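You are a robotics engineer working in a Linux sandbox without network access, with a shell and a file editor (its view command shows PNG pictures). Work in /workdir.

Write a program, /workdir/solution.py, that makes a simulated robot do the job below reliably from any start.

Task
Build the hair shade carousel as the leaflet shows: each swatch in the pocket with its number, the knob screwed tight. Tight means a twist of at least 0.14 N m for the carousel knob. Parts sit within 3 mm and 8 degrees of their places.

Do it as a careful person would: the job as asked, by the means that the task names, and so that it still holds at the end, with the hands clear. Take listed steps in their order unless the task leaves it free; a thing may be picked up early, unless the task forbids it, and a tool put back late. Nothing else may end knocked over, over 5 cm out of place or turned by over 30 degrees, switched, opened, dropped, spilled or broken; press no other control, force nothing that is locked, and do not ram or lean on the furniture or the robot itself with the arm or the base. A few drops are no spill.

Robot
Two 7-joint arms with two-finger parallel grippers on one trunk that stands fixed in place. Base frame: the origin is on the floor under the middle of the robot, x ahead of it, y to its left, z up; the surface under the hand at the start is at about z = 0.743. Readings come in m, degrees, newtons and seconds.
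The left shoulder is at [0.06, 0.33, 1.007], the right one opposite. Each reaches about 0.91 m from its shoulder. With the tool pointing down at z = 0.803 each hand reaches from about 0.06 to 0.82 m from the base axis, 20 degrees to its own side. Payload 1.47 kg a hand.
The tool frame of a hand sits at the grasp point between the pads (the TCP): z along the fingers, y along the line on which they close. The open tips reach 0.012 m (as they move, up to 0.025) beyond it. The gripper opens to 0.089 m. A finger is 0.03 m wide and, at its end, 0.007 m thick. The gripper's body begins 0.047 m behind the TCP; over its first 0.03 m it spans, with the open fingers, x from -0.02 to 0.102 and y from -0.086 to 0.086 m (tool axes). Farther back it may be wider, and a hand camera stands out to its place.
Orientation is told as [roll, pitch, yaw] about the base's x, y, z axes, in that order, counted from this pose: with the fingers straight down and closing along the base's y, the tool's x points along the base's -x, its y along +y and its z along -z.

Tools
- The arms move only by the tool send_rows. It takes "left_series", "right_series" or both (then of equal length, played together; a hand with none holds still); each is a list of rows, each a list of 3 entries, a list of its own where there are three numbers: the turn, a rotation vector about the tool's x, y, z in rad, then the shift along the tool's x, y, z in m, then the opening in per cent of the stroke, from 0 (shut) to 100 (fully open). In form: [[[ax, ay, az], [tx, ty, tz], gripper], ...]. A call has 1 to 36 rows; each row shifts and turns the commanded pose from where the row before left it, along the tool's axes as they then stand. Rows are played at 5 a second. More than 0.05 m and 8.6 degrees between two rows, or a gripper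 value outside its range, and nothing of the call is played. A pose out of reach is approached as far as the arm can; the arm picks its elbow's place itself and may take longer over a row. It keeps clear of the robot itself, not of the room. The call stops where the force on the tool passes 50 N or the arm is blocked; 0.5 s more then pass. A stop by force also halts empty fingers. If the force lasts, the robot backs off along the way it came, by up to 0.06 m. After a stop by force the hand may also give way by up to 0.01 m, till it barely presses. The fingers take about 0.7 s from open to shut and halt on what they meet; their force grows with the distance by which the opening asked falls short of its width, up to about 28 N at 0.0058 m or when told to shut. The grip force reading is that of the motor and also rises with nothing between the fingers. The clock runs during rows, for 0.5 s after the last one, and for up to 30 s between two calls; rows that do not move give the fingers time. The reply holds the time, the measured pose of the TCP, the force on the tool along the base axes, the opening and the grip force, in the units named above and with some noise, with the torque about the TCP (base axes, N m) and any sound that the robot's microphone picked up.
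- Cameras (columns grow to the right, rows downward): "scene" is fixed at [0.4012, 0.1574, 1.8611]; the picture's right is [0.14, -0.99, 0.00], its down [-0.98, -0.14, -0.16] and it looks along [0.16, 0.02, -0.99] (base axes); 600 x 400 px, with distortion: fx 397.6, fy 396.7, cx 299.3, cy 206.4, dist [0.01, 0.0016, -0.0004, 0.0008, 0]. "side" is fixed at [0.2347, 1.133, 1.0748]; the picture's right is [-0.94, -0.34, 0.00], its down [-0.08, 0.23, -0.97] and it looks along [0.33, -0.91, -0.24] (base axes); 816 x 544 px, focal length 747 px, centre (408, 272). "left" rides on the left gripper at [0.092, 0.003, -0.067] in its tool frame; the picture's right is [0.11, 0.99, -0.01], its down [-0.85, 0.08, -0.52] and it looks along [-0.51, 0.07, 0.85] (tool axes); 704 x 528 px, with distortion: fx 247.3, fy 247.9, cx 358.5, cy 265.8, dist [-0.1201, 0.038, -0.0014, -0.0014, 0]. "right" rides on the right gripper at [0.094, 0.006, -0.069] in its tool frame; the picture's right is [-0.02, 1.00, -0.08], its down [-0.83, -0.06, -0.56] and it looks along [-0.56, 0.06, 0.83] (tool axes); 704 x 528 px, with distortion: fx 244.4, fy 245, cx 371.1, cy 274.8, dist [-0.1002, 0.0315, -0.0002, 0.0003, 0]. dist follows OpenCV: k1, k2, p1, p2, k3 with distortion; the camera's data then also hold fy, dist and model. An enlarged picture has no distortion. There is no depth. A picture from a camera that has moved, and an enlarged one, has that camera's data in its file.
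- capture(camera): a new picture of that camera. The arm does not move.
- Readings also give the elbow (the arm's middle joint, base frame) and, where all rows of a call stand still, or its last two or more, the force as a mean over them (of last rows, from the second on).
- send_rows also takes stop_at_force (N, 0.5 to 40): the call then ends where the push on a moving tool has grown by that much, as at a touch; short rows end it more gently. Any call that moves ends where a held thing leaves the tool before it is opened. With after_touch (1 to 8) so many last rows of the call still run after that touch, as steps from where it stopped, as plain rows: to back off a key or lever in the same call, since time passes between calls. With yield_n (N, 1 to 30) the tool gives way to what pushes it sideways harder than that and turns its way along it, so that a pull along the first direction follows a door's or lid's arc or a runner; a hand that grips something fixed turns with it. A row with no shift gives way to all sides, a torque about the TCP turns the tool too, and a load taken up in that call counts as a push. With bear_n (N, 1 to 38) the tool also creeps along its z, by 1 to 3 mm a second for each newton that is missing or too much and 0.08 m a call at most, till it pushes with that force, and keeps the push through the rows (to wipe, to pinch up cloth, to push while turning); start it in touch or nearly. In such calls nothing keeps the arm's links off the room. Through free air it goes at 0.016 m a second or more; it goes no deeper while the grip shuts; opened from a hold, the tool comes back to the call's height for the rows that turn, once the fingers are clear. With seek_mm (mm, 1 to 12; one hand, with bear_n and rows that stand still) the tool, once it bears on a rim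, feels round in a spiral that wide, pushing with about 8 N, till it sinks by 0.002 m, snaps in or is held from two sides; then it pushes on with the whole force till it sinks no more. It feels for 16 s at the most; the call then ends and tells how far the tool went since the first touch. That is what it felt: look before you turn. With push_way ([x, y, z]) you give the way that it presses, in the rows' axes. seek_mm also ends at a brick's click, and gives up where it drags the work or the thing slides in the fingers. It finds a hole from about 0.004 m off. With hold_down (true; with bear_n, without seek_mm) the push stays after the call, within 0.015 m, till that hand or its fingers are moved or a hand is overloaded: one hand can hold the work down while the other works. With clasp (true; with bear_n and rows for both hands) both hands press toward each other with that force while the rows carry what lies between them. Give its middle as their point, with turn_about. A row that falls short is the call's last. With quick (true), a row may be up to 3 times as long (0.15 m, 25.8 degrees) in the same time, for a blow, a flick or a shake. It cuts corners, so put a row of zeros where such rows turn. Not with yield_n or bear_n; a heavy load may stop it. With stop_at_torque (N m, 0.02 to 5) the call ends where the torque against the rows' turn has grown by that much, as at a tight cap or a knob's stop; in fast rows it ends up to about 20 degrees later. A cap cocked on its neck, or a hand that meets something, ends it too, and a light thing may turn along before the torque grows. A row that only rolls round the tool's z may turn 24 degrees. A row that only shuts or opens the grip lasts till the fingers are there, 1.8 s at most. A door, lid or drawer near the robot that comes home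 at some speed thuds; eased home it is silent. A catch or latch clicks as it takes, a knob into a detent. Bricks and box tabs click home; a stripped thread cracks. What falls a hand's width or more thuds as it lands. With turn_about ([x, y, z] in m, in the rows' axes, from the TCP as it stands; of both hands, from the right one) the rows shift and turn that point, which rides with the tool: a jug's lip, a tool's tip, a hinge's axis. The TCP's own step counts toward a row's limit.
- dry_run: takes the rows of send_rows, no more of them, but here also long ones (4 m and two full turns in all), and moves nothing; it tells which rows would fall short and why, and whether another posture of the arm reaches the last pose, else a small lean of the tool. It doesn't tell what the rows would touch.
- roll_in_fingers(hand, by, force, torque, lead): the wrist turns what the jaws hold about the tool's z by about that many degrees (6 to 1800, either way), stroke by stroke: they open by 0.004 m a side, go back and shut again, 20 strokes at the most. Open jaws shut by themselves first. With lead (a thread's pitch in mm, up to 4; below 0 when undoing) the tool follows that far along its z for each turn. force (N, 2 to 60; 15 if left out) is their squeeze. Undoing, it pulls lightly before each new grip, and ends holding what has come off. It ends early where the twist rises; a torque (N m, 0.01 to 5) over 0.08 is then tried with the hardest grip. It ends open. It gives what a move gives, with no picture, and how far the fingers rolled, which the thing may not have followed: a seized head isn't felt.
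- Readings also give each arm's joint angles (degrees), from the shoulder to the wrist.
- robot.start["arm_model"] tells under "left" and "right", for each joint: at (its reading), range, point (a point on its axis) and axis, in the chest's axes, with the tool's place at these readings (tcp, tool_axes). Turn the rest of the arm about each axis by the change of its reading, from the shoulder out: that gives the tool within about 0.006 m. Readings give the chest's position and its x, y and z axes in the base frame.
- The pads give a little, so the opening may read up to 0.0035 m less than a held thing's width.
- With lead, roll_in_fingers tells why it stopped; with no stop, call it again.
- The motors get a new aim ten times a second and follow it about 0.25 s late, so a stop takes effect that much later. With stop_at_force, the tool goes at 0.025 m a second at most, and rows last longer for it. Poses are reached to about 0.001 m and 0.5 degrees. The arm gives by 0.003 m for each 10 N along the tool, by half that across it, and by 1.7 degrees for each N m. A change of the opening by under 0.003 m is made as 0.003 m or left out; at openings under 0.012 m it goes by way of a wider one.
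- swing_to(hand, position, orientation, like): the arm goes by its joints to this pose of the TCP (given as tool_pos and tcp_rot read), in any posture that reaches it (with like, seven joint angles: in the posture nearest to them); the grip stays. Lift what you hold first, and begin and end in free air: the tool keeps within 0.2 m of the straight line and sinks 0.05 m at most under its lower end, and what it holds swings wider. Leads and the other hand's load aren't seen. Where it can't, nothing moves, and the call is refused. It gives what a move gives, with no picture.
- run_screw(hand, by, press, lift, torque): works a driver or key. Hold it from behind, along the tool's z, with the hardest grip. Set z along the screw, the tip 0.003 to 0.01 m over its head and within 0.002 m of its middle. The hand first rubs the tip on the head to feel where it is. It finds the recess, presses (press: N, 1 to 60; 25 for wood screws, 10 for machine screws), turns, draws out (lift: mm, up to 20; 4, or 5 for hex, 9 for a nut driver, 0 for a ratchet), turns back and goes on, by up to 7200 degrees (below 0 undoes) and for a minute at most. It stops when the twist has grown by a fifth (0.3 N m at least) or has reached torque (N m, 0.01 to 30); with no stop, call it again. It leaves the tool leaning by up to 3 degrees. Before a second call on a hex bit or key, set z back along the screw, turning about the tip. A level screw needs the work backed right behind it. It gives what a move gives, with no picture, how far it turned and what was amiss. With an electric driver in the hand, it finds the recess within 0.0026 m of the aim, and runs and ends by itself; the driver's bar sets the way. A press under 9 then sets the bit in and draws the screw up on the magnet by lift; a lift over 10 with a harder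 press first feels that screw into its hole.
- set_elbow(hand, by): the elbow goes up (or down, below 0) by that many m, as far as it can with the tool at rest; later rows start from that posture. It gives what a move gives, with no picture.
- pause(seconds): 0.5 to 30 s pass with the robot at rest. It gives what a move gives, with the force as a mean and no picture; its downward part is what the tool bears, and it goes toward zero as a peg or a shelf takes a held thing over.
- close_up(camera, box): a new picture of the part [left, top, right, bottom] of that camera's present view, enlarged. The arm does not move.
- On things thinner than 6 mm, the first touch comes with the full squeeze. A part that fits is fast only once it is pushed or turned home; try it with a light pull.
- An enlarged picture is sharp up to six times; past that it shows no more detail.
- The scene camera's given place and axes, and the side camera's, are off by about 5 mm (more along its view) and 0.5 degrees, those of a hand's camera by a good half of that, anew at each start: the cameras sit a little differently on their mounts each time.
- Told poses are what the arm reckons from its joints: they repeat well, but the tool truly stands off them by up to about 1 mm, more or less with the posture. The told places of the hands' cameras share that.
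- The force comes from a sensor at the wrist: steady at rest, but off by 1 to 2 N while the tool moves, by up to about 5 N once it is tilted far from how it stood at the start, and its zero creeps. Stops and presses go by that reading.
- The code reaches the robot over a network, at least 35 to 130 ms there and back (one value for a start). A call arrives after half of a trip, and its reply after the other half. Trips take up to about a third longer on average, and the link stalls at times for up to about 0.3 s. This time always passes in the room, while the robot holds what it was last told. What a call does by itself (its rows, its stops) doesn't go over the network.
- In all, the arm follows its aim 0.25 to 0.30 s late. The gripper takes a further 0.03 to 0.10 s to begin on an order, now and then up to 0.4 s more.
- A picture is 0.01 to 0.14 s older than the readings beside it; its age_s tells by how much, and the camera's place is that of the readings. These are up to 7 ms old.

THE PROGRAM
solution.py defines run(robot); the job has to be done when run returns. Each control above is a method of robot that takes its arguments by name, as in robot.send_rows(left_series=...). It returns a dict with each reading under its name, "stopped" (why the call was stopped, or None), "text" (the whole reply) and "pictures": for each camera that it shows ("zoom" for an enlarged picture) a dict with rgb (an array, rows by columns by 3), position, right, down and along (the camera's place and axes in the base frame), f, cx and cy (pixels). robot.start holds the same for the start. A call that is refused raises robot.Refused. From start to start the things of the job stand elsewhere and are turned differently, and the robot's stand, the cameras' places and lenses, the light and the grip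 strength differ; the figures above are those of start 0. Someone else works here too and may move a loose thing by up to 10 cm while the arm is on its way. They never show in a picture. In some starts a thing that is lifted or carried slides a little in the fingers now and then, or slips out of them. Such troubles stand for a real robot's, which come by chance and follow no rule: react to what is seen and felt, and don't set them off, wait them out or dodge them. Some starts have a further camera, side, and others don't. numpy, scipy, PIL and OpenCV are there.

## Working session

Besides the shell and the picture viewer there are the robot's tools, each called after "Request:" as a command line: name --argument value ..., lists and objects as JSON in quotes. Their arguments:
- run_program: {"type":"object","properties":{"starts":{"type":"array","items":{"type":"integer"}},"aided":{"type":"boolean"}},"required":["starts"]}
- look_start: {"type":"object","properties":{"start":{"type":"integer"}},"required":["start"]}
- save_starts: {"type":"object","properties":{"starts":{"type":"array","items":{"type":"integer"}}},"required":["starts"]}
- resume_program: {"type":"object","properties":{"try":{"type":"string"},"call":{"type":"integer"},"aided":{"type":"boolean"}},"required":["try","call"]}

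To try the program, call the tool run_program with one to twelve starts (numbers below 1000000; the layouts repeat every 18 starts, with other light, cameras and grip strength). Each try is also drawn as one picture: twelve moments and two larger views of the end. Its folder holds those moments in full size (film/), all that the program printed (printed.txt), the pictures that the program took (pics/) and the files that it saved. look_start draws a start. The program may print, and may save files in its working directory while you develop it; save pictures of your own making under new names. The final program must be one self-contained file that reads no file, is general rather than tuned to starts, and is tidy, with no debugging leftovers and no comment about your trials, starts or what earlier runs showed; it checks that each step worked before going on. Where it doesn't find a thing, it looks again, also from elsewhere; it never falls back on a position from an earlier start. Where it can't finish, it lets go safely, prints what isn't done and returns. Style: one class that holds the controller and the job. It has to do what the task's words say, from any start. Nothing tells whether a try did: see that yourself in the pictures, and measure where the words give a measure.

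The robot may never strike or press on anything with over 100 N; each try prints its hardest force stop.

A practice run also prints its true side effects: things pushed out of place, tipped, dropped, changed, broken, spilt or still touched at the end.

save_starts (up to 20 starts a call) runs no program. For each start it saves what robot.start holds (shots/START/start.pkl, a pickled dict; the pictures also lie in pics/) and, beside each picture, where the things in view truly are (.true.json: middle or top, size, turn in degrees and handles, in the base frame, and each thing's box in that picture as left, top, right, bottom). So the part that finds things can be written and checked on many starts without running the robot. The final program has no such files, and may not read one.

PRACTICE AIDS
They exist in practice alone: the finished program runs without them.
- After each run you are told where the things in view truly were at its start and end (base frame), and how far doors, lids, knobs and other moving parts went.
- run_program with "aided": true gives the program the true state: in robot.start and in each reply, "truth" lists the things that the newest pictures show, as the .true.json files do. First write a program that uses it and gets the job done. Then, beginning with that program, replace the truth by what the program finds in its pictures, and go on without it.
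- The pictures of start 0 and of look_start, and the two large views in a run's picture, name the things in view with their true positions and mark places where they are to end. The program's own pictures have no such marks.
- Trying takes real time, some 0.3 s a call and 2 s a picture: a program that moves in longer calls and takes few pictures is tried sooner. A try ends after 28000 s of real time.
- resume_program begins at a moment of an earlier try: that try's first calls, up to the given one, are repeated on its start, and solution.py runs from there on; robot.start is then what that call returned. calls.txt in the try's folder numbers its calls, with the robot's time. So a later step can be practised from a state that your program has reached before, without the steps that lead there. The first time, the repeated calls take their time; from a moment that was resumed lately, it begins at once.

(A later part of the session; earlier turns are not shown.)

```bash
cd /workdir && cat src/2_handle.py
```

```text
    # ------------------------------------------------------------------ handling parts

    def pick_up(self, name, goals):
        """Grips a part so that it can be brought to one of the goals; returns the hand."""
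        for _ in range(4):
            plan, planned = self.plan_grip(name, goals), self.where[name]
            if not plan:
                raise RuntimeError(f"no hand gets at {self.title(name)}")
            hand, grip, end = plan
            hover = self.raised(grip, max(self.top_of(name, planned) + 0.032 - grip[2, 3], 0.04))
            self.tried.append(self.landmarks(grip, self.open_width(name)))
            self.set_opening(hand, 0.07 if name in ROUND_PARTS else self.open_width(name))
            self.travel(hand, hover)
            if not self.is_toppled(name):
                self.look_again(name, hand, LOOSE if name in SHADES else SLIDING)
            if norm(self.middle(name, self.where[name]) - self.middle(name, planned)) < 0.005:
                break
            self.tried.pop()
        grip = self.carried_along(name, planned, self.where[name]) @ grip
        self.set_opening(hand, self.open_width(name))
        self.go(hand, self.raised(grip, hover[2, 3] - grip[2, 3] - 0.003))
        feel = 0.002 if self.is_toppled(name) else 0
        if self.lower(hand, self.raised(grip, -feel), 5, 0.003) > 0.0055:
            raise RuntimeError(f"the fingers met something on the way to {self.title(name)}")
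        self.close_on(name, hand)
        grip = inv(self.tool(hand)) @ self.where[name]
        if name in SHADES and self.is_handy(name):      # the pads turn it square to themselves
            grip = grip @ self.frame(turn=(0, 0, self.bearing(grip[1]) % 180 - 90))
        del self.where[name]
        self.load, self.tried = SimpleNamespace(hand=hand, name=name, grip=grip, end=end), []
        return hand

    def close_on(self, name, hand):
        self.idle_twist = self.state[f"{hand}_moment"][2]
        self.set_opening(hand, 0)
        self.play(hand, [self.aim[hand]] * 2)
        widest = self.grip_width(name) + 0.005
        narrowest = EMPTY_GRIP if self.is_toppled(name) else widest - 0.01
        if not narrowest < self.state[f"{hand}_width"] < widest:
            self.set_opening(hand, self.open_width(name))
            raise RuntimeError(f"the fingers did not get {self.title(name)}")

    def insert(self):
        """Sets the held part on the post or in its pocket, by sight and then by feel."""
        hand, name = self.load.hand, self.load.name
        depth = (POCKET_BOX[1][2] if name in SHADES else POST_TOP - SEAT_HEIGHT[name]) * self.unit
        entered = depth - 0.003
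        home = {"ring": 0.003, "wheel": 0.003, "knob": entered}.get(name, depth / 2)
        for attempt in range(3):
            goal = self.line_up()
            self.travel(hand, self.raised(goal, depth + 0.008))
            self.lower(hand, self.raised(goal, -0.001), 4, 0.002)
            for _ in range(attempt if name in SHADES else 3):
                if self.tool(hand)[2, 3] - goal[2, 3] > home:
                    self.feel_for_hole(hand)
            short = self.tool(hand)[2, 3] - goal[2, 3]
            if short < (home if attempt < 2 else entered):
                seat = goal @ self.load.grip
                return self.release(self.raised(seat, short) if name == "knob" else seat)
        raise RuntimeError(f"{self.title(name)} does not find its way in")

    def line_up(self):
        """Holds the part over its seat and looks at both; returns the tool's pose that seats it."""
        hand, name = self.load.hand, self.load.name
        goal = self.tool_for(self.seats(name))
        for _ in range(3):
            self.travel(hand, self.aloft(hand, goal))
            self.sight_load()
            if name != "wheel":
                self.sight_carousel(hand)
            goal = self.tool_for(self.seats(name))
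            if norm(goal[:2, 3] - self.aim[hand][:2, 3]) < 0.008:
                break
        return goal

    def feel_for_hole(self, hand):
        down = -self.aim[hand][2, :3]
        self.play(hand, [self.aim[hand]] * 3, bear_n=5, seek_mm=3, push_way=down.tolist())
        self.aim[hand] = self.tool(hand)
        self.check_load()

    def stand_up(self, name):
        """Takes a part that lies badly to bare table and turns it towards upright.

        Where there is no room for that turn, it is laid down crosswise to the right arm, and a
        little on edge so that it settles flat, to be turned from there. Where there is no room
        for the fingers either, it is dragged clear.
        """
        pose, site = self.where[name], self.bare_spot(LAY_BY, 0.12, [name])
        turn = self.turn_between(pose[:3, 2], UP)
        if name not in SHADES:
            turn *= 75 / max(norm(turn), 75)
        goals = self.resting_poses(name, self.frame(turn=turn) @ pose, site)
        if (name in SHADES and not self.is_handy(name)) or not self.plan_grip(name, goals):
            swing = self.outward("right", site) - 90 - self.bearing(pose[:3, 2])
            lying = self.frame(turn=(0, 0, swing)) @ pose @ self.frame(turn=(0, 0, 25))
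            goals = self.resting_poses(name, lying, site + 0.012 * UP)[:1]
        if len(self.tried) < 4 and self.plan_grip(name, goals):
            hand = self.pick_up(name, goals)
            self.travel(hand, self.raised(self.tool_for(goals), 0.025))
            self.set_down(goals)
        else:
            self.drag_clear(name)
        self.forget(name)

    def drag_clear(self, name):
        """Presses lightly on a part with shut fingers and draws it towards bare table."""
        pose, self.tried = self.where[name], []
        hand, points = self.nearer_hand(pose[:3, 3]), self.obstacles(name, pose)
        height = self.top_of(name, pose) + self.tip_length(0)
        spots = self.apply(pose, [along * self.unit * UP for along, _, _ in self.holds(name)])
        touch = min((self.tool_pose((*spot[:2], height), heading)
                     for spot, heading in product(spots, range(0, 360, 15))),
                    key=lambda tool: self.trouble_at(hand, tool, 0, points))
        if self.trouble_at(hand, touch, 0, points) == np.inf:
            raise RuntimeError(f"no hand gets at {self.title(name)}")
        way = self.bare_spot(touch[:2, 3], 0.07)[:2] - touch[:2, 3]
        self.travel(hand, self.aloft(hand, touch))
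        self.set_opening(hand, 0)
        if 0 < self.lower(hand, self.raised(touch, -0.02), 3, 0.0015) < 0.025:
            pressed = self.raised(self.aim[hand], -0.0012)
            dragged = self.frame((*0.04 * way / max(norm(way), 0.04), 0)) @ pressed
            self.play(hand, [pressed] * 2)
            self.play(hand, self.path(hand, pressed, dragged, 0.003), stop_at_force=6)

    def resting_poses(self, name, attitude, site):
        """The poses in which a part, tilted as in the attitude, touches down on the site."""
        pose = self.placed(name, attitude, site)
        lowest = self.box_points(self.part_boxes(name, pose))[:, 2].min()
        return self.turned_every_way(self.raised(pose, site[2] - lowest))

    def set_down(self, goals):
        """Lowers the held part onto the table at one of the goals, which it hangs over."""
        hand = self.load.hand
        if self.tilt_of(goals[0]) < 1:
            self.sight_load()
        goal = self.tool_for(goals)
        self.go(hand, self.raised(goal, 0.018), 0.005)
        self.lower(hand, self.raised(goal, -0.02), 3, 0.0015)
        self.release(self.tool(hand) @ self.load.grip)

    def release(self, pose):
        """Lets go of the held part, which should then be at the pose, and draws the hand up."""
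        load, self.load = self.load, None
        self.where[load.name] = pose
        self.set_opening(load.hand, self.open_width(load.name))
        self.go(load.hand, self.aloft(load.hand, self.aim[load.hand]), 0.008)

    def let_go(self):
        """Sets down on bare table whatever is still held after a setback."""
        if self.load:
            hand, name = self.load.hand, self.load.name
            held = self.middle(name, self.aim[hand] @ self.load.grip)
            over = self.frame(self.bare_spot(LAY_BY, 0.12) - held) @ self.aim[hand]
            down = self.raised(over, self.table - self.lowest_point(hand, over))
            self.travel(hand, self.aloft(hand, down))
            self.lower(hand, self.raised(down, -0.05), 4, 0.003)
            self.release(self.tool(hand) @ self.load.grip)
            self.forget(name)

    # ------------------------------------------------------------------ choosing a grip

    def grip_width(self, name):
        return {"foot": 11.9, "ring": 37.4, "wheel": 34, "knob": 31}.get(name, 24.2) * self.unit

    def open_width(self, name):
        return self.grip_width(name) + (0.012 if name in ROUND_PARTS else 0.008)

    def is_toppled(self, name):
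        return self.tilt_of(self.where[name]) > 40

    def is_handy(self, name):
        """Whether a part lies so that one grip may take it all the way to its seat."""
        if self.is_toppled(name) and (name not in SHADES or self.tried):
            return False
        return name not in SHADES or abs(self.where[name][2, 1]) < 0.45

    @staticmethod
    def holds(name):
        return HOLDS["swatch" if name in SHADES else name]

    def upright_grips(self, name, hand):
        """Ways to hold a part from its top: (pose of the tool, how awkward it is)."""
        pose = self.where[name]
        if name in SHADES:
            contact = self.frame((0, 0, 62 * self.unit))
            for heading, lean, aside, depth in product(
                    (0, 180), (-10, 0, 10, 17, 24), (-0.007, 0, 0.007), (0.003, 0.010, 0.016)):
                tool = contact @ self.tool_pose((0, 0, 0), heading, lean)
                yield (pose @ tool @ self.frame((aside, 0, -depth)),
                       abs(lean) / 20 + 40 * abs(aside) + 50 * depth)
            return
        height = {"foot": 33, "ring": 1.8, "wheel": 12, "knob": 4}[name] * self.unit
        contact = self.apply(pose, (0, 0, height))
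        tilt = self.turn_between(UP, pose[:3, 2])
        for spin, lean in product(range(-105, 106, 15), (0, 8, 16, 24, 32)):
            dip = 0.016 * np.sin(np.radians(lean))
            tool = self.tool_pose((0, 0, dip), self.outward(hand, contact) + spin, lean)
            back = (dip * 0.6, 0, -self.tip_length(self.grip_width(name)))
            yield self.frame(contact, tilt) @ tool @ self.frame(back), lean / 10

    def toppled_grips(self, name):
        """Ways to hold a fallen part across its axis, with the lowest corners of the pads."""
        pose = self.where[name]
        for heading, lean, (along, under, awkward) in product(
                (0, 180), (-15, 0, 15, 30, 42, 50), self.holds(name)):
            slant = np.radians(abs(lean))
            inset = under * self.unit / (np.sin(slant) + np.cos(slant))
            contact = self.apply(pose, (0, 0, along * self.unit))
            tool = self.tool_pose(contact, self.bearing(pose[:3, 2]) + heading, lean)
            back = (np.sign(lean) * (0.015 - inset), 0,
                    inset - self.tip_length(self.grip_width(name)))
            yield tool @ self.frame(back), awkward + abs(lean) / 100

    def plan_grip(self, name, goals):
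        """The roomiest way to take a part to one of the goals: hand, first and last pose."""
        pose, opening = self.where[name], self.open_width(name)
        here, there = self.obstacles(name, pose), self.obstacles(name, goals[0])
        tried = np.reshape(self.tried, (-1, 1, 3))
        least, plan = np.inf, None
        for hand in HANDS:
            effort = 3 * norm(pose[:3, 3] - SHOULDER[hand]) + 5 * (hand not in self.mount)
            for grip, awkward in (self.toppled_grips(name) if self.is_toppled(name)
                                  else self.upright_grips(name, hand)):
                apart = norm(tried - self.landmarks(grip, opening), axis=2)
                cost = effort + awkward + np.exp(-(apart / 0.012) ** 2).sum()
                if cost < least:
                    cost += self.trouble_at(hand, grip, opening, here)
                for end in (goal @ inv(pose) @ grip for goal in goals if cost < least):
                    total = cost + self.trouble_at(hand, end, opening, there)
                    if total < least:
                        least, plan = total, (hand, grip, end)
        return plan

    def landmarks(self, tool, opening):
        """The lowest point of each pad, and the camera."""
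        corner, tip = -0.015 * np.sign(tool[2, 0].round(1)), self.tip_length(opening)
        return self.apply(tool, [(corner, opening / 2, tip), (corner, -opening / 2, tip),
                                 self.lens["left"].pose[:3, 3]])

    def tool_for(self, goals):
        """The tool's pose that brings the held part to a goal: as planned, or else the handiest."""
        load = self.load
        points = self.obstacles(load.name, goals[0])
        tools = [goal @ inv(load.grip) for goal in goals]
        costs = [0 if norm(self.turn_of(inv(load.end) @ tool)) < 12
                 else self.trouble_at(load.hand, tool, self.open_width(load.name), points)
                 for tool in tools]
        if min(costs) == np.inf:
            raise RuntimeError(f"{self.title(load.name)} is not held so that it can be set down")
        load.end = tools[np.argmin(costs)]
        return load.end

    def obstacles(self, name, pose):
        """Points on whatever rises beside a part that is at the pose."""
        boxes = [box for other, place in self.where.items() if other != name
                 for box in self.part_boxes(other, place)]
        points = self.box_points(boxes, 0.007)
        floor = self.box_points(self.part_boxes(name, pose))[:, 2].min()
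        return points[(norm(points - pose[:3, 3], axis=1) < 0.36) & (points[:, 2] > floor + 0.004)]

    def trouble_at(self, hand, tool, opening, points):
        """A cost for the tool's pose: low with room all round, infinite if it cannot be taken."""
        spin, tilt = self.attitude(hand, tool)
        if not (norm(tilt) < MAX_LEAN and self.in_reach(hand, tool)
                and self.in_reach(hand, self.raised(tool, 0.11))):
            return np.inf
        body = self.box_points([(tool, *box) for box in BODY_BOXES])
        room = min(0.008, body[:, 2].min() - self.table - 0.004)
        local = self.apply(inv(tool), points)
        local[:, 1] = abs(local[:, 1])
        finger = local - (0, opening / 2, self.tip_length(opening) - 0.025)
        for near, boxes in ((finger, FINGER_BOXES), (local, BODY_BOXES)):
            low, high = np.moveaxis(boxes, 1, 0)
            near = near[((near > low.min(0) - room) & (near < high.max(0) + room)).all(1), None]
            gaps = norm(np.maximum(np.maximum(low - near, near - high), 0), axis=2)
            room = gaps.min(initial=room)
        if room < 0.0005:
            return np.inf
        return 0.005 / room + (spin / 110) ** 2 + (norm(tilt) / MAX_LEAN) ** 2

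    def carried_along(self, name, before, after):
        """The motion between two poses of a part, leaving out a round part's spin."""
        if name in SHADES:
            return after @ inv(before)
        return (self.frame(after[:3, 3], self.turn_between(before[:3, 2], after[:3, 2]))
                @ self.frame(-before[:3, 3]))

    def turned_every_way(self, pose):
        """The pose turned about the upright through its origin."""
        return [self.frame(pose[:3, 3], (0, 0, turn)) @ self.frame(-pose[:3, 3]) @ pose
                for turn in range(0, 360, 30)]

    def nearer_hand(self, point):
        return min(HANDS, key=lambda hand: norm(point - SHOULDER[hand]))

    def working_hand(self):
        return max(self.at_work, default="right")
```

```bash
cd /workdir && cat src/3_find.py src/5_motion.py
```

```text
    # ------------------------------------------------------------------ finding parts

    def locate(self, name):
        """Searches for a part whose place is not known, from the likeliest spot on."""
        spots = self.likely_spots(name)
        while name not in self.where:
            point = next(spots, None)
            if point is None:
                raise LookupError(f"{self.title(name)} is nowhere to be seen")
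            if name in SHADES:
                self.survey_labels(name, self.nearer_hand(point), point)
            if name not in self.where:
                self.survey_shapes(name, self.nearer_hand(point), point)

    def likely_spots(self, name):
        """Where it went missing, what the scene camera suggests, and then the whole table."""
        rest = self.frame((0, 0, self.table + TRAY_FLOOR / 2))
        height = self.middle(name, rest)[2]
        hints = [np.r_[self.last_seen[name][:2], height]] if name in self.last_seen else []
        yield from hints
        self.clear_hands()
        grid = self.level_grid(*WORK_AREA, height, 0.0025)
        centre = grid.mean((0, 1))
        self.scene = self.picture("scene", centre, 0.7)
        if name in SHADES:
            details = cv2.cornerMinEigenVal(self.table_colours(grid).mean(2), 7).clip(0, 0.015)
            details[self.footprints(grid, 0.03, self.where)] = 0
            details[abs(grid - centre)[..., 0] > 0.24] = 0
            scores = cv2.GaussianBlur(details, (0, 0), 25) * np.exp(-(grid[..., 1] / 0.6) ** 2)
        else:
            slopes = self.gradients(self.scene, 0.7)
            scores = np.max([self.match_outline(name, self.placed(name, attitude, centre),
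                                                self.scene, slopes, grid - centre, True)
                             for attitude in self.attitudes(name, fallen=False)], 0)
            scores[self.footprints(grid, -0.003, self.where)] = 0
        suggested = [grid[index] for index in self.peaks(scores, 15, 3)
                     if scores[index] > 0.7 * scores.max()]
        yield from suggested
        likeliest = [*hints, *suggested, centre][0]
        yield from sorted(grid[50::75, 45::80].reshape(-1, 3), key=lambda at: norm(at - likeliest))

    def table_colours(self, grid):
        """The logarithms of the colours that the scene camera last saw at the points of a grid."""
        return np.log(self.sample(self.scene.image, self.project(self.scene, grid)) + 12)

    def footprints(self, grid, margin, names):
        """Which points of a grid lie under the named parts."""
        covered = np.zeros(grid.shape[:2], bool)
        for name in names:
            reach = {"foot": 62, "wheel": 100}.get(name, 18) * self.unit + margin
            covered |= norm(grid[..., :2] - self.where[name][:2, 3], axis=2) < reach
        return covered

    def room_at(self, points, ignored):
        """How much bare table there is round each of the points, if some parts are ignored."""
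        grid = self.level_grid((0.15, 0.9), (-0.5, 0.6), self.table, 0.0025)
        shown = self.table_colours(grid)
        hue = cv2.GaussianBlur(shown - shown.mean(2, keepdims=True), (0, 0), 2)
        taken = ((norm(np.gradient(shown, axis=(0, 1)), axis=0).max(2) > 0.05)
                 | (norm(hue - np.median(hue, (0, 1)), axis=2) > 0.1)
                 | self.footprints(grid, 0, self.where))
        taken &= ~self.footprints(grid, 0.03, ignored)
        return KDTree(grid[taken][:, :2]).query(points[:, :2])[0]

    def bare_spot(self, wish, room, ignored=()):
        """A place near the wished one with that much bare table round it, or the next best."""
        shifts = self.level_grid((-0.06, 0.1), (-0.1, 0.1), 0, 0.005).reshape(-1, 3)
        places = shifts + (*wish, self.table)
        merit = 3 * np.minimum(self.room_at(places, ignored), room) - norm(shifts, axis=1)
        return places[merit.argmax()]

    def views(self, hand, point, radius, stands):
        """Pictures of a point from those of the stands that the hand can take."""
        for distance, spin, ahead, aside in stands:
            slant = (self.frame(point, (0, 0, self.outward(hand, point) + spin))
                     @ self.frame(turn=(aside, -ahead, 0)))
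            options = []
            for roll, lean in product((0, 45, -45, 90, -90, 122, -122), (12, 22)):
                tool = self.aloft(hand, slant @ self.tool_pose(distance * UP, roll, lean)
                                  @ self.frame(-self.lens[hand].pose[:3, 3]))
                if self.in_reach(hand, tool):
                    options.append((abs(roll) / 7 + lean / 3 - self.tilt_of(tool), tool))
            if options:
                self.travel(hand, min(options, key=lambda option: option[0])[1])
                if not self.load:
                    self.set_opening(hand, STROKE)
                yield self.picture(hand, point, radius)

    def survey_shapes(self, name, hand, point):
        """Looks round a point from above, and then closely at whatever resembles the part."""
        radius = 0.17 if name == "wheel" else 0.13
        for view in islice(self.views(hand, point, radius, FROM_ABOVE), 1):
            finder = self.white_blocks if name in SHADES else self.resemblances
            for pose in islice(finder(name, view, point), 3):
                if self.confirm(name, pose, hand):
                    return

    def confirm(self, name, pose, hand):
        """Whether a closer look finds a part near a guessed pose."""
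        self.where[name] = pose
        try:
            if self.pocket_of:
                self.measure(name, hand)
            else:
                self.calibrate(hand)
        except RuntimeError:
            del self.where[name]
        return name in self.where

    def white_blocks(self, shade, view, point):
        """Rough poses for a swatch at bright patches of the size of its holder."""
        grid = self.level_grid(*(point[:2, None] + (-0.14, 0.14)), self.table + 0.018, 0.001)
        pixels = self.project(view, grid)
        light = cv2.erode(np.log(self.sample(view.paper, pixels) + 12), np.ones((4, 4)))
        stands_out = (light - ndimage.percentile_filter(light, 85, 45)).clip(0, 0.2)
        stands_out *= self.in_picture(view, pixels) & ~self.footprints(grid, 0.004, self.where)
        scores = cv2.GaussianBlur(stands_out, (0, 0), 6) - 0.03
        return [self.placed(shade, np.eye(4), grid[index]) for index in self.peaks(scores, 25, 3)]

    def resemblances(self, name, view, point):
        """Poses at different places round a point at which the picture may show a round part."""
        places = []
        for fallen, heights in ((False, (-0.016, 0, 0.016)), (False, (0.035, 0.06)),
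                                (True, (0.005, 0.04))):
            scans = [self.scan(name, self.placed(name, attitude, point + height * UP), view, 0.12)
                     for attitude in self.attitudes(name, fallen) for height in heights]
            for pose, likeness in sorted(scans, key=lambda scan: -scan[1]):
                place = self.middle(name, pose)[:2]
                if (likeness > (0.3 if name == "wheel" else 0.45)
                        and all(norm(place - other) > 0.02 for other in places)):
                    places.append(place)
                    yield pose

    def survey_labels(self, wanted, hand, point):
        """Reads the labels round a point from several sides until all swatches are known.

        A swatch that went missing may have upset others, so those near the point are read anew.
        """
        went_missing = wanted in self.last_seen
        for shade in self.where.keys() & set(SHADES) - self.fitted:
            if went_missing and norm(self.where[shade][:2, 3] - point[:2]) < 0.1:
                self.forget(shade)
        missing = set(SHADES) - self.where.keys()
        for view in self.views(hand, point, 0.15, ALL_ROUND):
            self.spot_swatches(view, point)
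            if self.where.keys() >= missing:
                break
        for shade in sorted(missing & self.where.keys()):
            if self.tilt_of(self.where[shade]) > 5 or (shade == wanted and went_missing):
                self.confirm(shade, self.where[shade], hand)

    def spot_swatches(self, view, point):
        """Notes the poses of the missing swatches whose labels the picture shows."""
        standing = [self.frame(turn=(0, 0, turn)) for turn in range(0, 360, 6)]
        lying = [pose @ self.frame(turn=(0, -90, 0)) for pose in standing[::2]]
        on_edge = [pose @ self.frame(turn=(0, 0, side)) for pose in lying for side in (90, -90)]
        facing = self.frame(turn=self.turn_between(UP, self.eye(view)[:3, 3] - point))
        fallen = lying + on_edge + [facing @ pose for pose in lying]
        searches = [(TRAY_FLOOR + LABEL_CENTRE[2] * self.unit, standing, SLIDING),
                    (0.015, fallen, LOOSE)]
        if norm(point - self.where["wheel"][:3, 3]) < 0.2:
            searches.append((0.06, standing + fallen, LOOSE))
        for height, attitudes, slack in searches:
            centre = np.r_[point[:2], self.table + height]
            for shade, guess in self.spot_labels(view, centre, attitudes).items():
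                pose = self.track(shade, guess, view, slack, 0.002)
                if pose is not None:
                    self.where[shade] = pose

    # ------------------------------------------------------------------ keeping track of parts

    def attitudes(self, name, fallen):
        """A coarse set of the ways in which a part stands upright, or else lies fallen."""
        step, tilts, spins = ATTITUDES.get(name, ATTITUDES["swatch"])
        angles = product(range(0, 360, step), tilts, spins) if fallen else product([0], [0], spins)
        return [self.frame(turn=(0, 0, way)) @ self.frame(turn=(0, tilt, 0))
                @ self.frame(turn=(0, 0, spin)) for way, tilt, spin in angles]

    def placed(self, name, attitude, point):
        """The pose of a part that is turned as in the attitude and has its middle at the point."""
        return self.frame(point - self.middle(name, attitude)) @ attitude

    def scan(self, name, guess, view, span):
        """Shifts a guessed pose within a span to where it suits a picture best; tells how well."""
        if name in SHADES:
            return self.match_label(name, guess, view, span)
        spacing = max(0.001, span / (70 if name in BRASS else 40))
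        shifts = self.level_grid((-span, span), (-span, span), 0, spacing)
        slopes = self.gradients(view, 0.6 * spacing / self.pixel_size(view, guess[:3, 3]))
        scores = self.match_outline(name, guess, view, slopes, shifts, span > 0.05)
        best = np.unravel_index(scores.argmax(), scores.shape)
        return self.frame(shifts[best]) @ guess, scores[best]

    def track(self, name, guess, view, slack, span=0.012, anchor=None):
        """The pose of a part that lies within a span of the guess, or None."""
        turns = range(-20, 21, 5) if name == "wheel" else [0]
        guess = max((self.scan(name, guess @ self.frame(turn=(0, 0, turn)), view, span)
                     for turn in turns), key=lambda scan: scan[1])[0]
        reach = 0.001 if name in SHADES else 0.003
        pose, agreement = self.fit(name, guess, [view], slack, reach, anchor)
        return pose if self.is_shown(name, pose, view, agreement) else None

    def view_radius(self, name):
        return {"foot": 0.09, "wheel": 0.125, "ring": 0.06, "knob": 0.07}.get(name, 0.04)

    def look_again(self, name, hand, slack):
        """Measures a part anew from where the hand is."""
        guess = self.where[name]
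        view = self.picture(hand, self.middle(name, guess), self.view_radius(name))
        self.note(name, self.track(name, guess, view, slack), [view])

    def measure(self, name, hand):
        """Measures a part from two sides, however it lies."""
        point = self.middle(name, self.where[name])
        stands, count = (ALL_ROUND, None) if name in SHADES else (CLOSE_BY, 2)
        views = list(islice(self.views(hand, point, self.view_radius(name), stands), count))
        if len(views) < 2:
            raise RuntimeError(f"{self.title(name)} is too far away")
        pose, agreement, view = self.best_fit(name, point, views, fallen=False)
        if agreement < 0.9 or name == "knob":
            other = self.best_fit(name, point, views, fallen=True)
            if other[1] > agreement + 0.06:
                pose, agreement, view = other
        self.note(name, pose if self.is_shown(name, pose, view, agreement) else None, views)

    def best_fit(self, name, point, views, fallen):
        """Tries a part's attitudes near a point; returns pose, agreement and the clearest view."""
        trials, guess = [], self.where[name]
        for attitude in self.attitudes(name, fallen) + [guess] * (fallen or name in SHADES):
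            scans = [(*self.scan(name, self.placed(name, attitude, point), view, 0.02), view)
                     for view in views]
            trials.append(sorted(scans, key=lambda scan: -scan[1])[:2])
        fits = []
        for trial in sorted(trials, key=lambda pair: -pair[0][1] - pair[1][1])[:8 if fallen else 2]:
            pair = [view for _, _, view in trial]
            fits.append((*self.fit(name, self.triangulate(name, trial), pair,
                                   LOOSE if fallen else STANDING,
                                   0.0015 if name in SHADES else 0.005), pair[0]))
        return max(fits, key=lambda fit: fit[1])

    def triangulate(self, name, scans):
        """The first scan's pose, moved to where the lines of sight of all scans come closest."""
        across, points = [], []
        for pose, likeness, view in scans:
            points.append(self.middle(name, pose))
            ray = points[-1] - self.eye(view)[:3, 3]
            trust = 1e-4 if name in SHADES and likeness < 0.5 else 1
            across.append(trust * (1.001 * np.eye(3) - np.outer(ray, ray) / (ray @ ray)))
        middle = np.linalg.solve(sum(across), sum(map(np.matmul, across, points)))
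        return self.placed(name, scans[0][0], middle)

    def note(self, name, pose, views):
        """Notes a measured pose; what is fitted to the carousel goes along with it."""
        if pose is None:
            raise RuntimeError(f"{self.title(name)} is not where it was expected")
        if name == "wheel":
            pose = self.turned_as_printed(pose, views)
        elif name in ROUND_PARTS and self.tilt_of(pose) < 3:
            pose = self.frame(pose[:3, 3])
        self.where[name] = pose
        if name == self.carousel():
            for part in self.fitted | {"foot"}:
                if part in SHADES:
                    self.where[part] = self.seats(part)[0]
                else:
                    self.where[part][:2, 3] = pose[:2, 3]

    def forget(self, name):
        if name in self.where:
            self.last_seen[name] = self.middle(name, self.where.pop(name))
        self.fitted.discard(name)

    def calibrate(self, hand):
        """Measures how a hand's camera sits on its mount, from pictures all round the wheel."""
        first = not self.pocket_of
        views = list(self.views(hand, self.middle("wheel", self.where["wheel"]), 0.13, EVERY_SPIN))
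        pose, agreement = self.where["wheel"], 0
        if len(views) >= 3:
            pose = self.scan("wheel", pose, views[0], 0.016)[0]
            slack = (0.01, 0.01, 0.01, 0.5, 0.5, 5, 0.04 if first else 0.003,
                     0.003, 0.003, 0.004, 0.4, 0.4, 0.4)
            for reach in (0.012, 0.004):
                pose, agreement = self.fit("wheel", pose, views, slack, reach)
        if agreement < 0.6:
            self.mount.pop(hand, None)
            if first:
                self.unit = 0.001
            raise RuntimeError(f"the {hand} camera does not make out the wheel")
        if first:
            likeness = np.max([self.read_wheel(pose, view) for view in views], 0)
            self.pocket_of = {SHADES[shade]: pocket for pocket, shade
                              in zip(*linear_sum_assignment(likeness, maximize=True))}
        self.note("wheel", pose, views)

    def turned_as_printed(self, pose, views):
        """The wheel's pose, turned by whole pockets if its legible numbers ask for that."""
        legible = sum(np.maximum(self.read_wheel(pose, view) - 0.65, 0) ** 2 for view in views)
        turn = max(range(8), key=lambda turn: 0.04 * (turn == 0) + sum(
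            legible[(self.pocket_of[shade] + turn) % 8, index]
            for index, shade in enumerate(SHADES)))
        return pose @ self.frame(turn=(0, 0, 45 * turn))

    def carousel(self):
        """The part by which the carousel is recognised from above."""
        return "wheel" if "wheel" in self.fitted else "foot"

    def find_carousel(self, hand):
        """Looks for the carousel from above, also beside its last place; tells if it shows."""
        name = self.carousel()
        for view in self.views(hand, self.middle(name, self.where[name]), 0.17, FROM_ABOVE):
            pose = self.track(name, self.where[name], view, SLIDING, 0.12)
            if pose is not None:
                self.note(name, pose, [view])
                return True
        return False

    def sight_carousel(self, hand):
        """Measures the carousel, if possible with the hand where it is."""
        name = self.carousel()
        view = self.picture(hand, self.middle(name, self.where[name]), self.view_radius(name))
        pose = self.track(name, self.where[name], view, LOOSE if name == "wheel" else STANDING)
        if pose is not None or not self.find_carousel(hand):
            self.note(name, pose, [view])

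    def sight_load(self):
        """Measures how the held part sits in the fingers."""
        load = self.load
        tool = self.tool(load.hand)
        guess = tool @ load.grip
        view = self.picture(load.hand, self.middle(load.name, guess), self.view_radius(load.name))
        slack = (0.005, 0.003, 0.005, 8 if load.name in SHADES else 0.2, 1.5, 8)
        pose = self.track(load.name, guess, view, slack, anchor=tool)
        if pose is None:
            raise RuntimeError(f"{self.title(load.name)} has shifted in the fingers")
        load.grip = inv(tool) @ pose

    # ------------------------------------------------------------------ moving

    def call(self, control, **arguments):
        reply = getattr(self.robot, control)(**arguments)
        self.state.update(reply)
        return reply

    def tool(self, hand):
        """The measured pose of a hand's TCP."""
        pose = self.frame(self.state[f"{hand}_tool_pos"])
        turn = Rotation.from_euler("xyz", self.state[f"{hand}_tcp_rot"], degrees=True)
        pose[:3, :3] = turn.as_matrix() * (-1, 1, -1)
        return pose

    def tool_pose(self, position, heading, lean=0):
        """Fingers down, the camera's side facing the heading, the tips leaning that way."""
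        return (self.frame(position, (0, 0, heading)) @ self.frame(turn=(0, -lean, 0))
                @ self.frame(turn=(180, 0, 0)))

    def outward(self, hand, position):
        return self.bearing(position - SHOULDER[hand])

    def attitude(self, hand, tool):
        """The tool's spin, counted from having its camera outward, and its tilt from upright."""
        tilt = self.turn_between(-UP, tool[:3, 2])
        heading = self.bearing((self.frame(turn=-tilt) @ tool)[:3, 0])
        return (heading - self.outward(hand, tool[:3, 3]) + 180) % 360 - 180, tilt

    def in_reach(self, hand, tool):
        """Whether the wrist is neither too far out, too near, too straight nor too twisted."""
        x, y, z = self.apply(inv(tool), SHOULDER[hand])
        span = np.hypot(np.hypot(x, y) - WRIST_OFFSET, z + HAND_LENGTH)
        if not 0.2 < span < 0.638:
            return False
        wrist = self.apply(tool, (0, 0, -HAND_LENGTH)) - SHOULDER[hand]
        downward = np.cross(wrist, tool[:3, 2]) @ np.cross(UP, wrist) / norm(wrist[:2])
        bend = (np.arctan2(downward - WRIST_OFFSET, wrist @ tool[:3, 2])
                - np.arccos((span ** 2 + FOREARM ** 2 - UPPER_ARM ** 2) / (2 * span * FOREARM)))
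        across_body = wrist[1] * np.sign(SHOULDER[hand][1]) < -0.45
        return (bend > 0.4 and wrist[0] > (0.24 if across_body else 0.11)
                and abs(self.attitude(hand, tool)[0]) <= MAX_SPIN)

    def lowest_point(self, hand, tool):
        boxes = self.gripper_boxes(tool, self.state[f"{hand}_width"])
        if self.load and self.load.hand == hand:
            boxes += self.part_boxes(self.load.name, tool @ self.load.grip)
        return self.box_points(boxes)[:, 2].min()

    def aloft(self, hand, tool, extra=0):
        """The pose, raised if need be until the hand and its load are above all on the table."""
        tops = [self.top_of(*part) for part in self.where.items()]
        height = max([self.table + 0.097] + tops) + 0.015 + extra
        return self.raised(tool, max(0, height - self.lowest_point(hand, tool)))

    def top_of(self, name, pose):
        return self.box_points(self.part_boxes(name, pose))[:, 2].max()

    def path(self, hand, start, goal, step=0.027):
        """Poses along a straight line; the wrist turns the way that avoids its stop."""
        ends = []
        for pose in (start, goal):
            spin, tilt = self.attitude(hand, pose)
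            ends.append(np.r_[pose[:3, 3], tilt, spin + self.outward(hand, pose[:3, 3])])
        change = ends[1] - ends[0]
        count = 1 + int(max(norm(change[:3]) / step, (norm(change[3:6]) + abs(change[6])) / 8))
        return [self.frame(values[:3], values[3:6]) @ self.tool_pose((0, 0, 0), values[6])
                for values in np.linspace(*ends, count + 1)[1:]]

    def play(self, hand, poses, **options):
        """Sends the hand through the poses; returns why it stopped early, if it did."""
        steps = [inv(before) @ after for before, after in zip([self.aim[hand]] + poses, poses)]
        rows = [[np.radians(self.turn_of(step)).round(8).tolist(), step[:3, 3].round(8).tolist(),
                 float(100 * (self.opening[hand] / STROKE))] for step in steps]
        for first in range(0, len(rows), 36):
            series = {f"{hand}_series": rows[first:first + 36]}
            stopped = self.call("send_rows", **series, **options)["stopped"]
            if stopped:
                self.aim[hand] = self.tool(hand)
                return stopped
        self.aim[hand] = poses[-1]
        return None

    def settle(self, hand, poses):
        """Plays the poses, comes to rest and brings the reckoned aim in line with the arm."""
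        stopped = self.play(hand, poses + poses[-1:] * 3)
        miss = inv(self.aim[hand]) @ self.tool(hand)
        arrived = not stopped and norm(miss[:3, 3]) < 0.0013 and norm(self.turn_of(miss)) < 1
        share = 0.4 if arrived else 1
        self.aim[hand] = self.aim[hand] @ self.frame(share * miss[:3, 3],
                                                     share * self.turn_of(miss))
        self.check_load()
        if stopped and "left the tool" not in stopped:
            raise RuntimeError(f"the {hand} arm was {stopped}")
        return arrived

    def go(self, hand, goal, step=0.015):
        """Moves straight to a pose."""
        for _ in range(3):
            if self.settle(hand, self.path(hand, self.aim[hand], goal, step)):
                return
        raise RuntimeError(f"the {hand} hand does not get to its place")

    def travel(self, hand, goal):
        """Moves to a pose over the top of everything, once the other hand is out of the way."""
        for other in self.at_work - {hand}:
            self.park(other)
        self.at_work.add(hand)
        self.fly(hand, goal)

    def park(self, hand):
        self.fly(hand, self.parking_pose(hand))
        self.at_work.discard(hand)

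    def parking_pose(self, hand):
        return self.tool_pose(PARKED[hand], self.outward(hand, PARKED[hand]))

    def fly(self, hand, goal):
        """Goes up, across and down to a pose; an arm that winds up on the way is unwound."""
        end = self.aloft(hand, goal)
        descends = end[2, 3] - goal[2, 3] > 0.004
        if not self.cross(hand, end) or (descends and not self.load and self.is_wound_up(hand)):
            self.cross(hand, self.parking_pose(hand))
            self.call("swing_to", hand=hand, position=list(PARKED[hand]), like=list(PARKED_JOINTS),
                      orientation=[0, 0, self.outward(hand, PARKED[hand]) % 360 - 180])
            self.aim[hand] = self.tool(hand)
            self.cross(hand, end)
        if descends:
            if self.lower(hand, self.raised(goal, 0.003), 6, 0.005):
                raise RuntimeError(f"the {hand} hand met something on its way down")
            self.go(hand, goal)

    def cross(self, hand, end):
        """Goes up and across to a pose; tells whether the hand got there."""
        start = self.aloft(hand, self.aim[hand])
        across = [self.aloft(hand, pose) for pose in self.path(hand, start, end)]
        self.settle(hand, self.path(hand, self.aim[hand], start, 0.012) + across)
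        miss = inv(end) @ self.tool(hand)
        return norm(miss[:3, 3]) < 0.01 and norm(self.turn_of(miss)) < 4

    def is_wound_up(self, hand):
        joints = self.state[f"{hand}_joint angles"]
        return np.abs(joints[0:5:2]).max() > 115 or joints[5] < 0

    def lower(self, hand, goal, force, step):
        """Feels straight down to a pose; returns how far above it something stopped the hand."""
        short = 0.0
        if self.play(hand, self.path(hand, self.aim[hand], goal, step), stop_at_force=force):
            short = self.tool(hand)[2, 3] - goal[2, 3]
            self.aim[hand] = self.raised(goal, short)
        self.check_load()
        return short

    def set_opening(self, hand, width):
        width = min(width, STROKE)
        if width != self.opening[hand]:
            self.opening[hand] = width
            self.play(hand, [self.aim[hand]])
        if self.state[f"{hand}_width"] < width - 0.003:
            self.play(hand, [self.aim[hand]] * 4)

    def check_load(self):
        """Gives a held part up for lost once the fingers have closed on nothing."""
        if self.load and self.state[f"{self.load.hand}_width"] < EMPTY_GRIP:
            load, self.load = self.load, None
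            self.last_seen[load.name] = self.middle(load.name, self.tool(load.hand) @ load.grip)
            raise RuntimeError(f"{self.title(load.name)} slipped out of the fingers")
```

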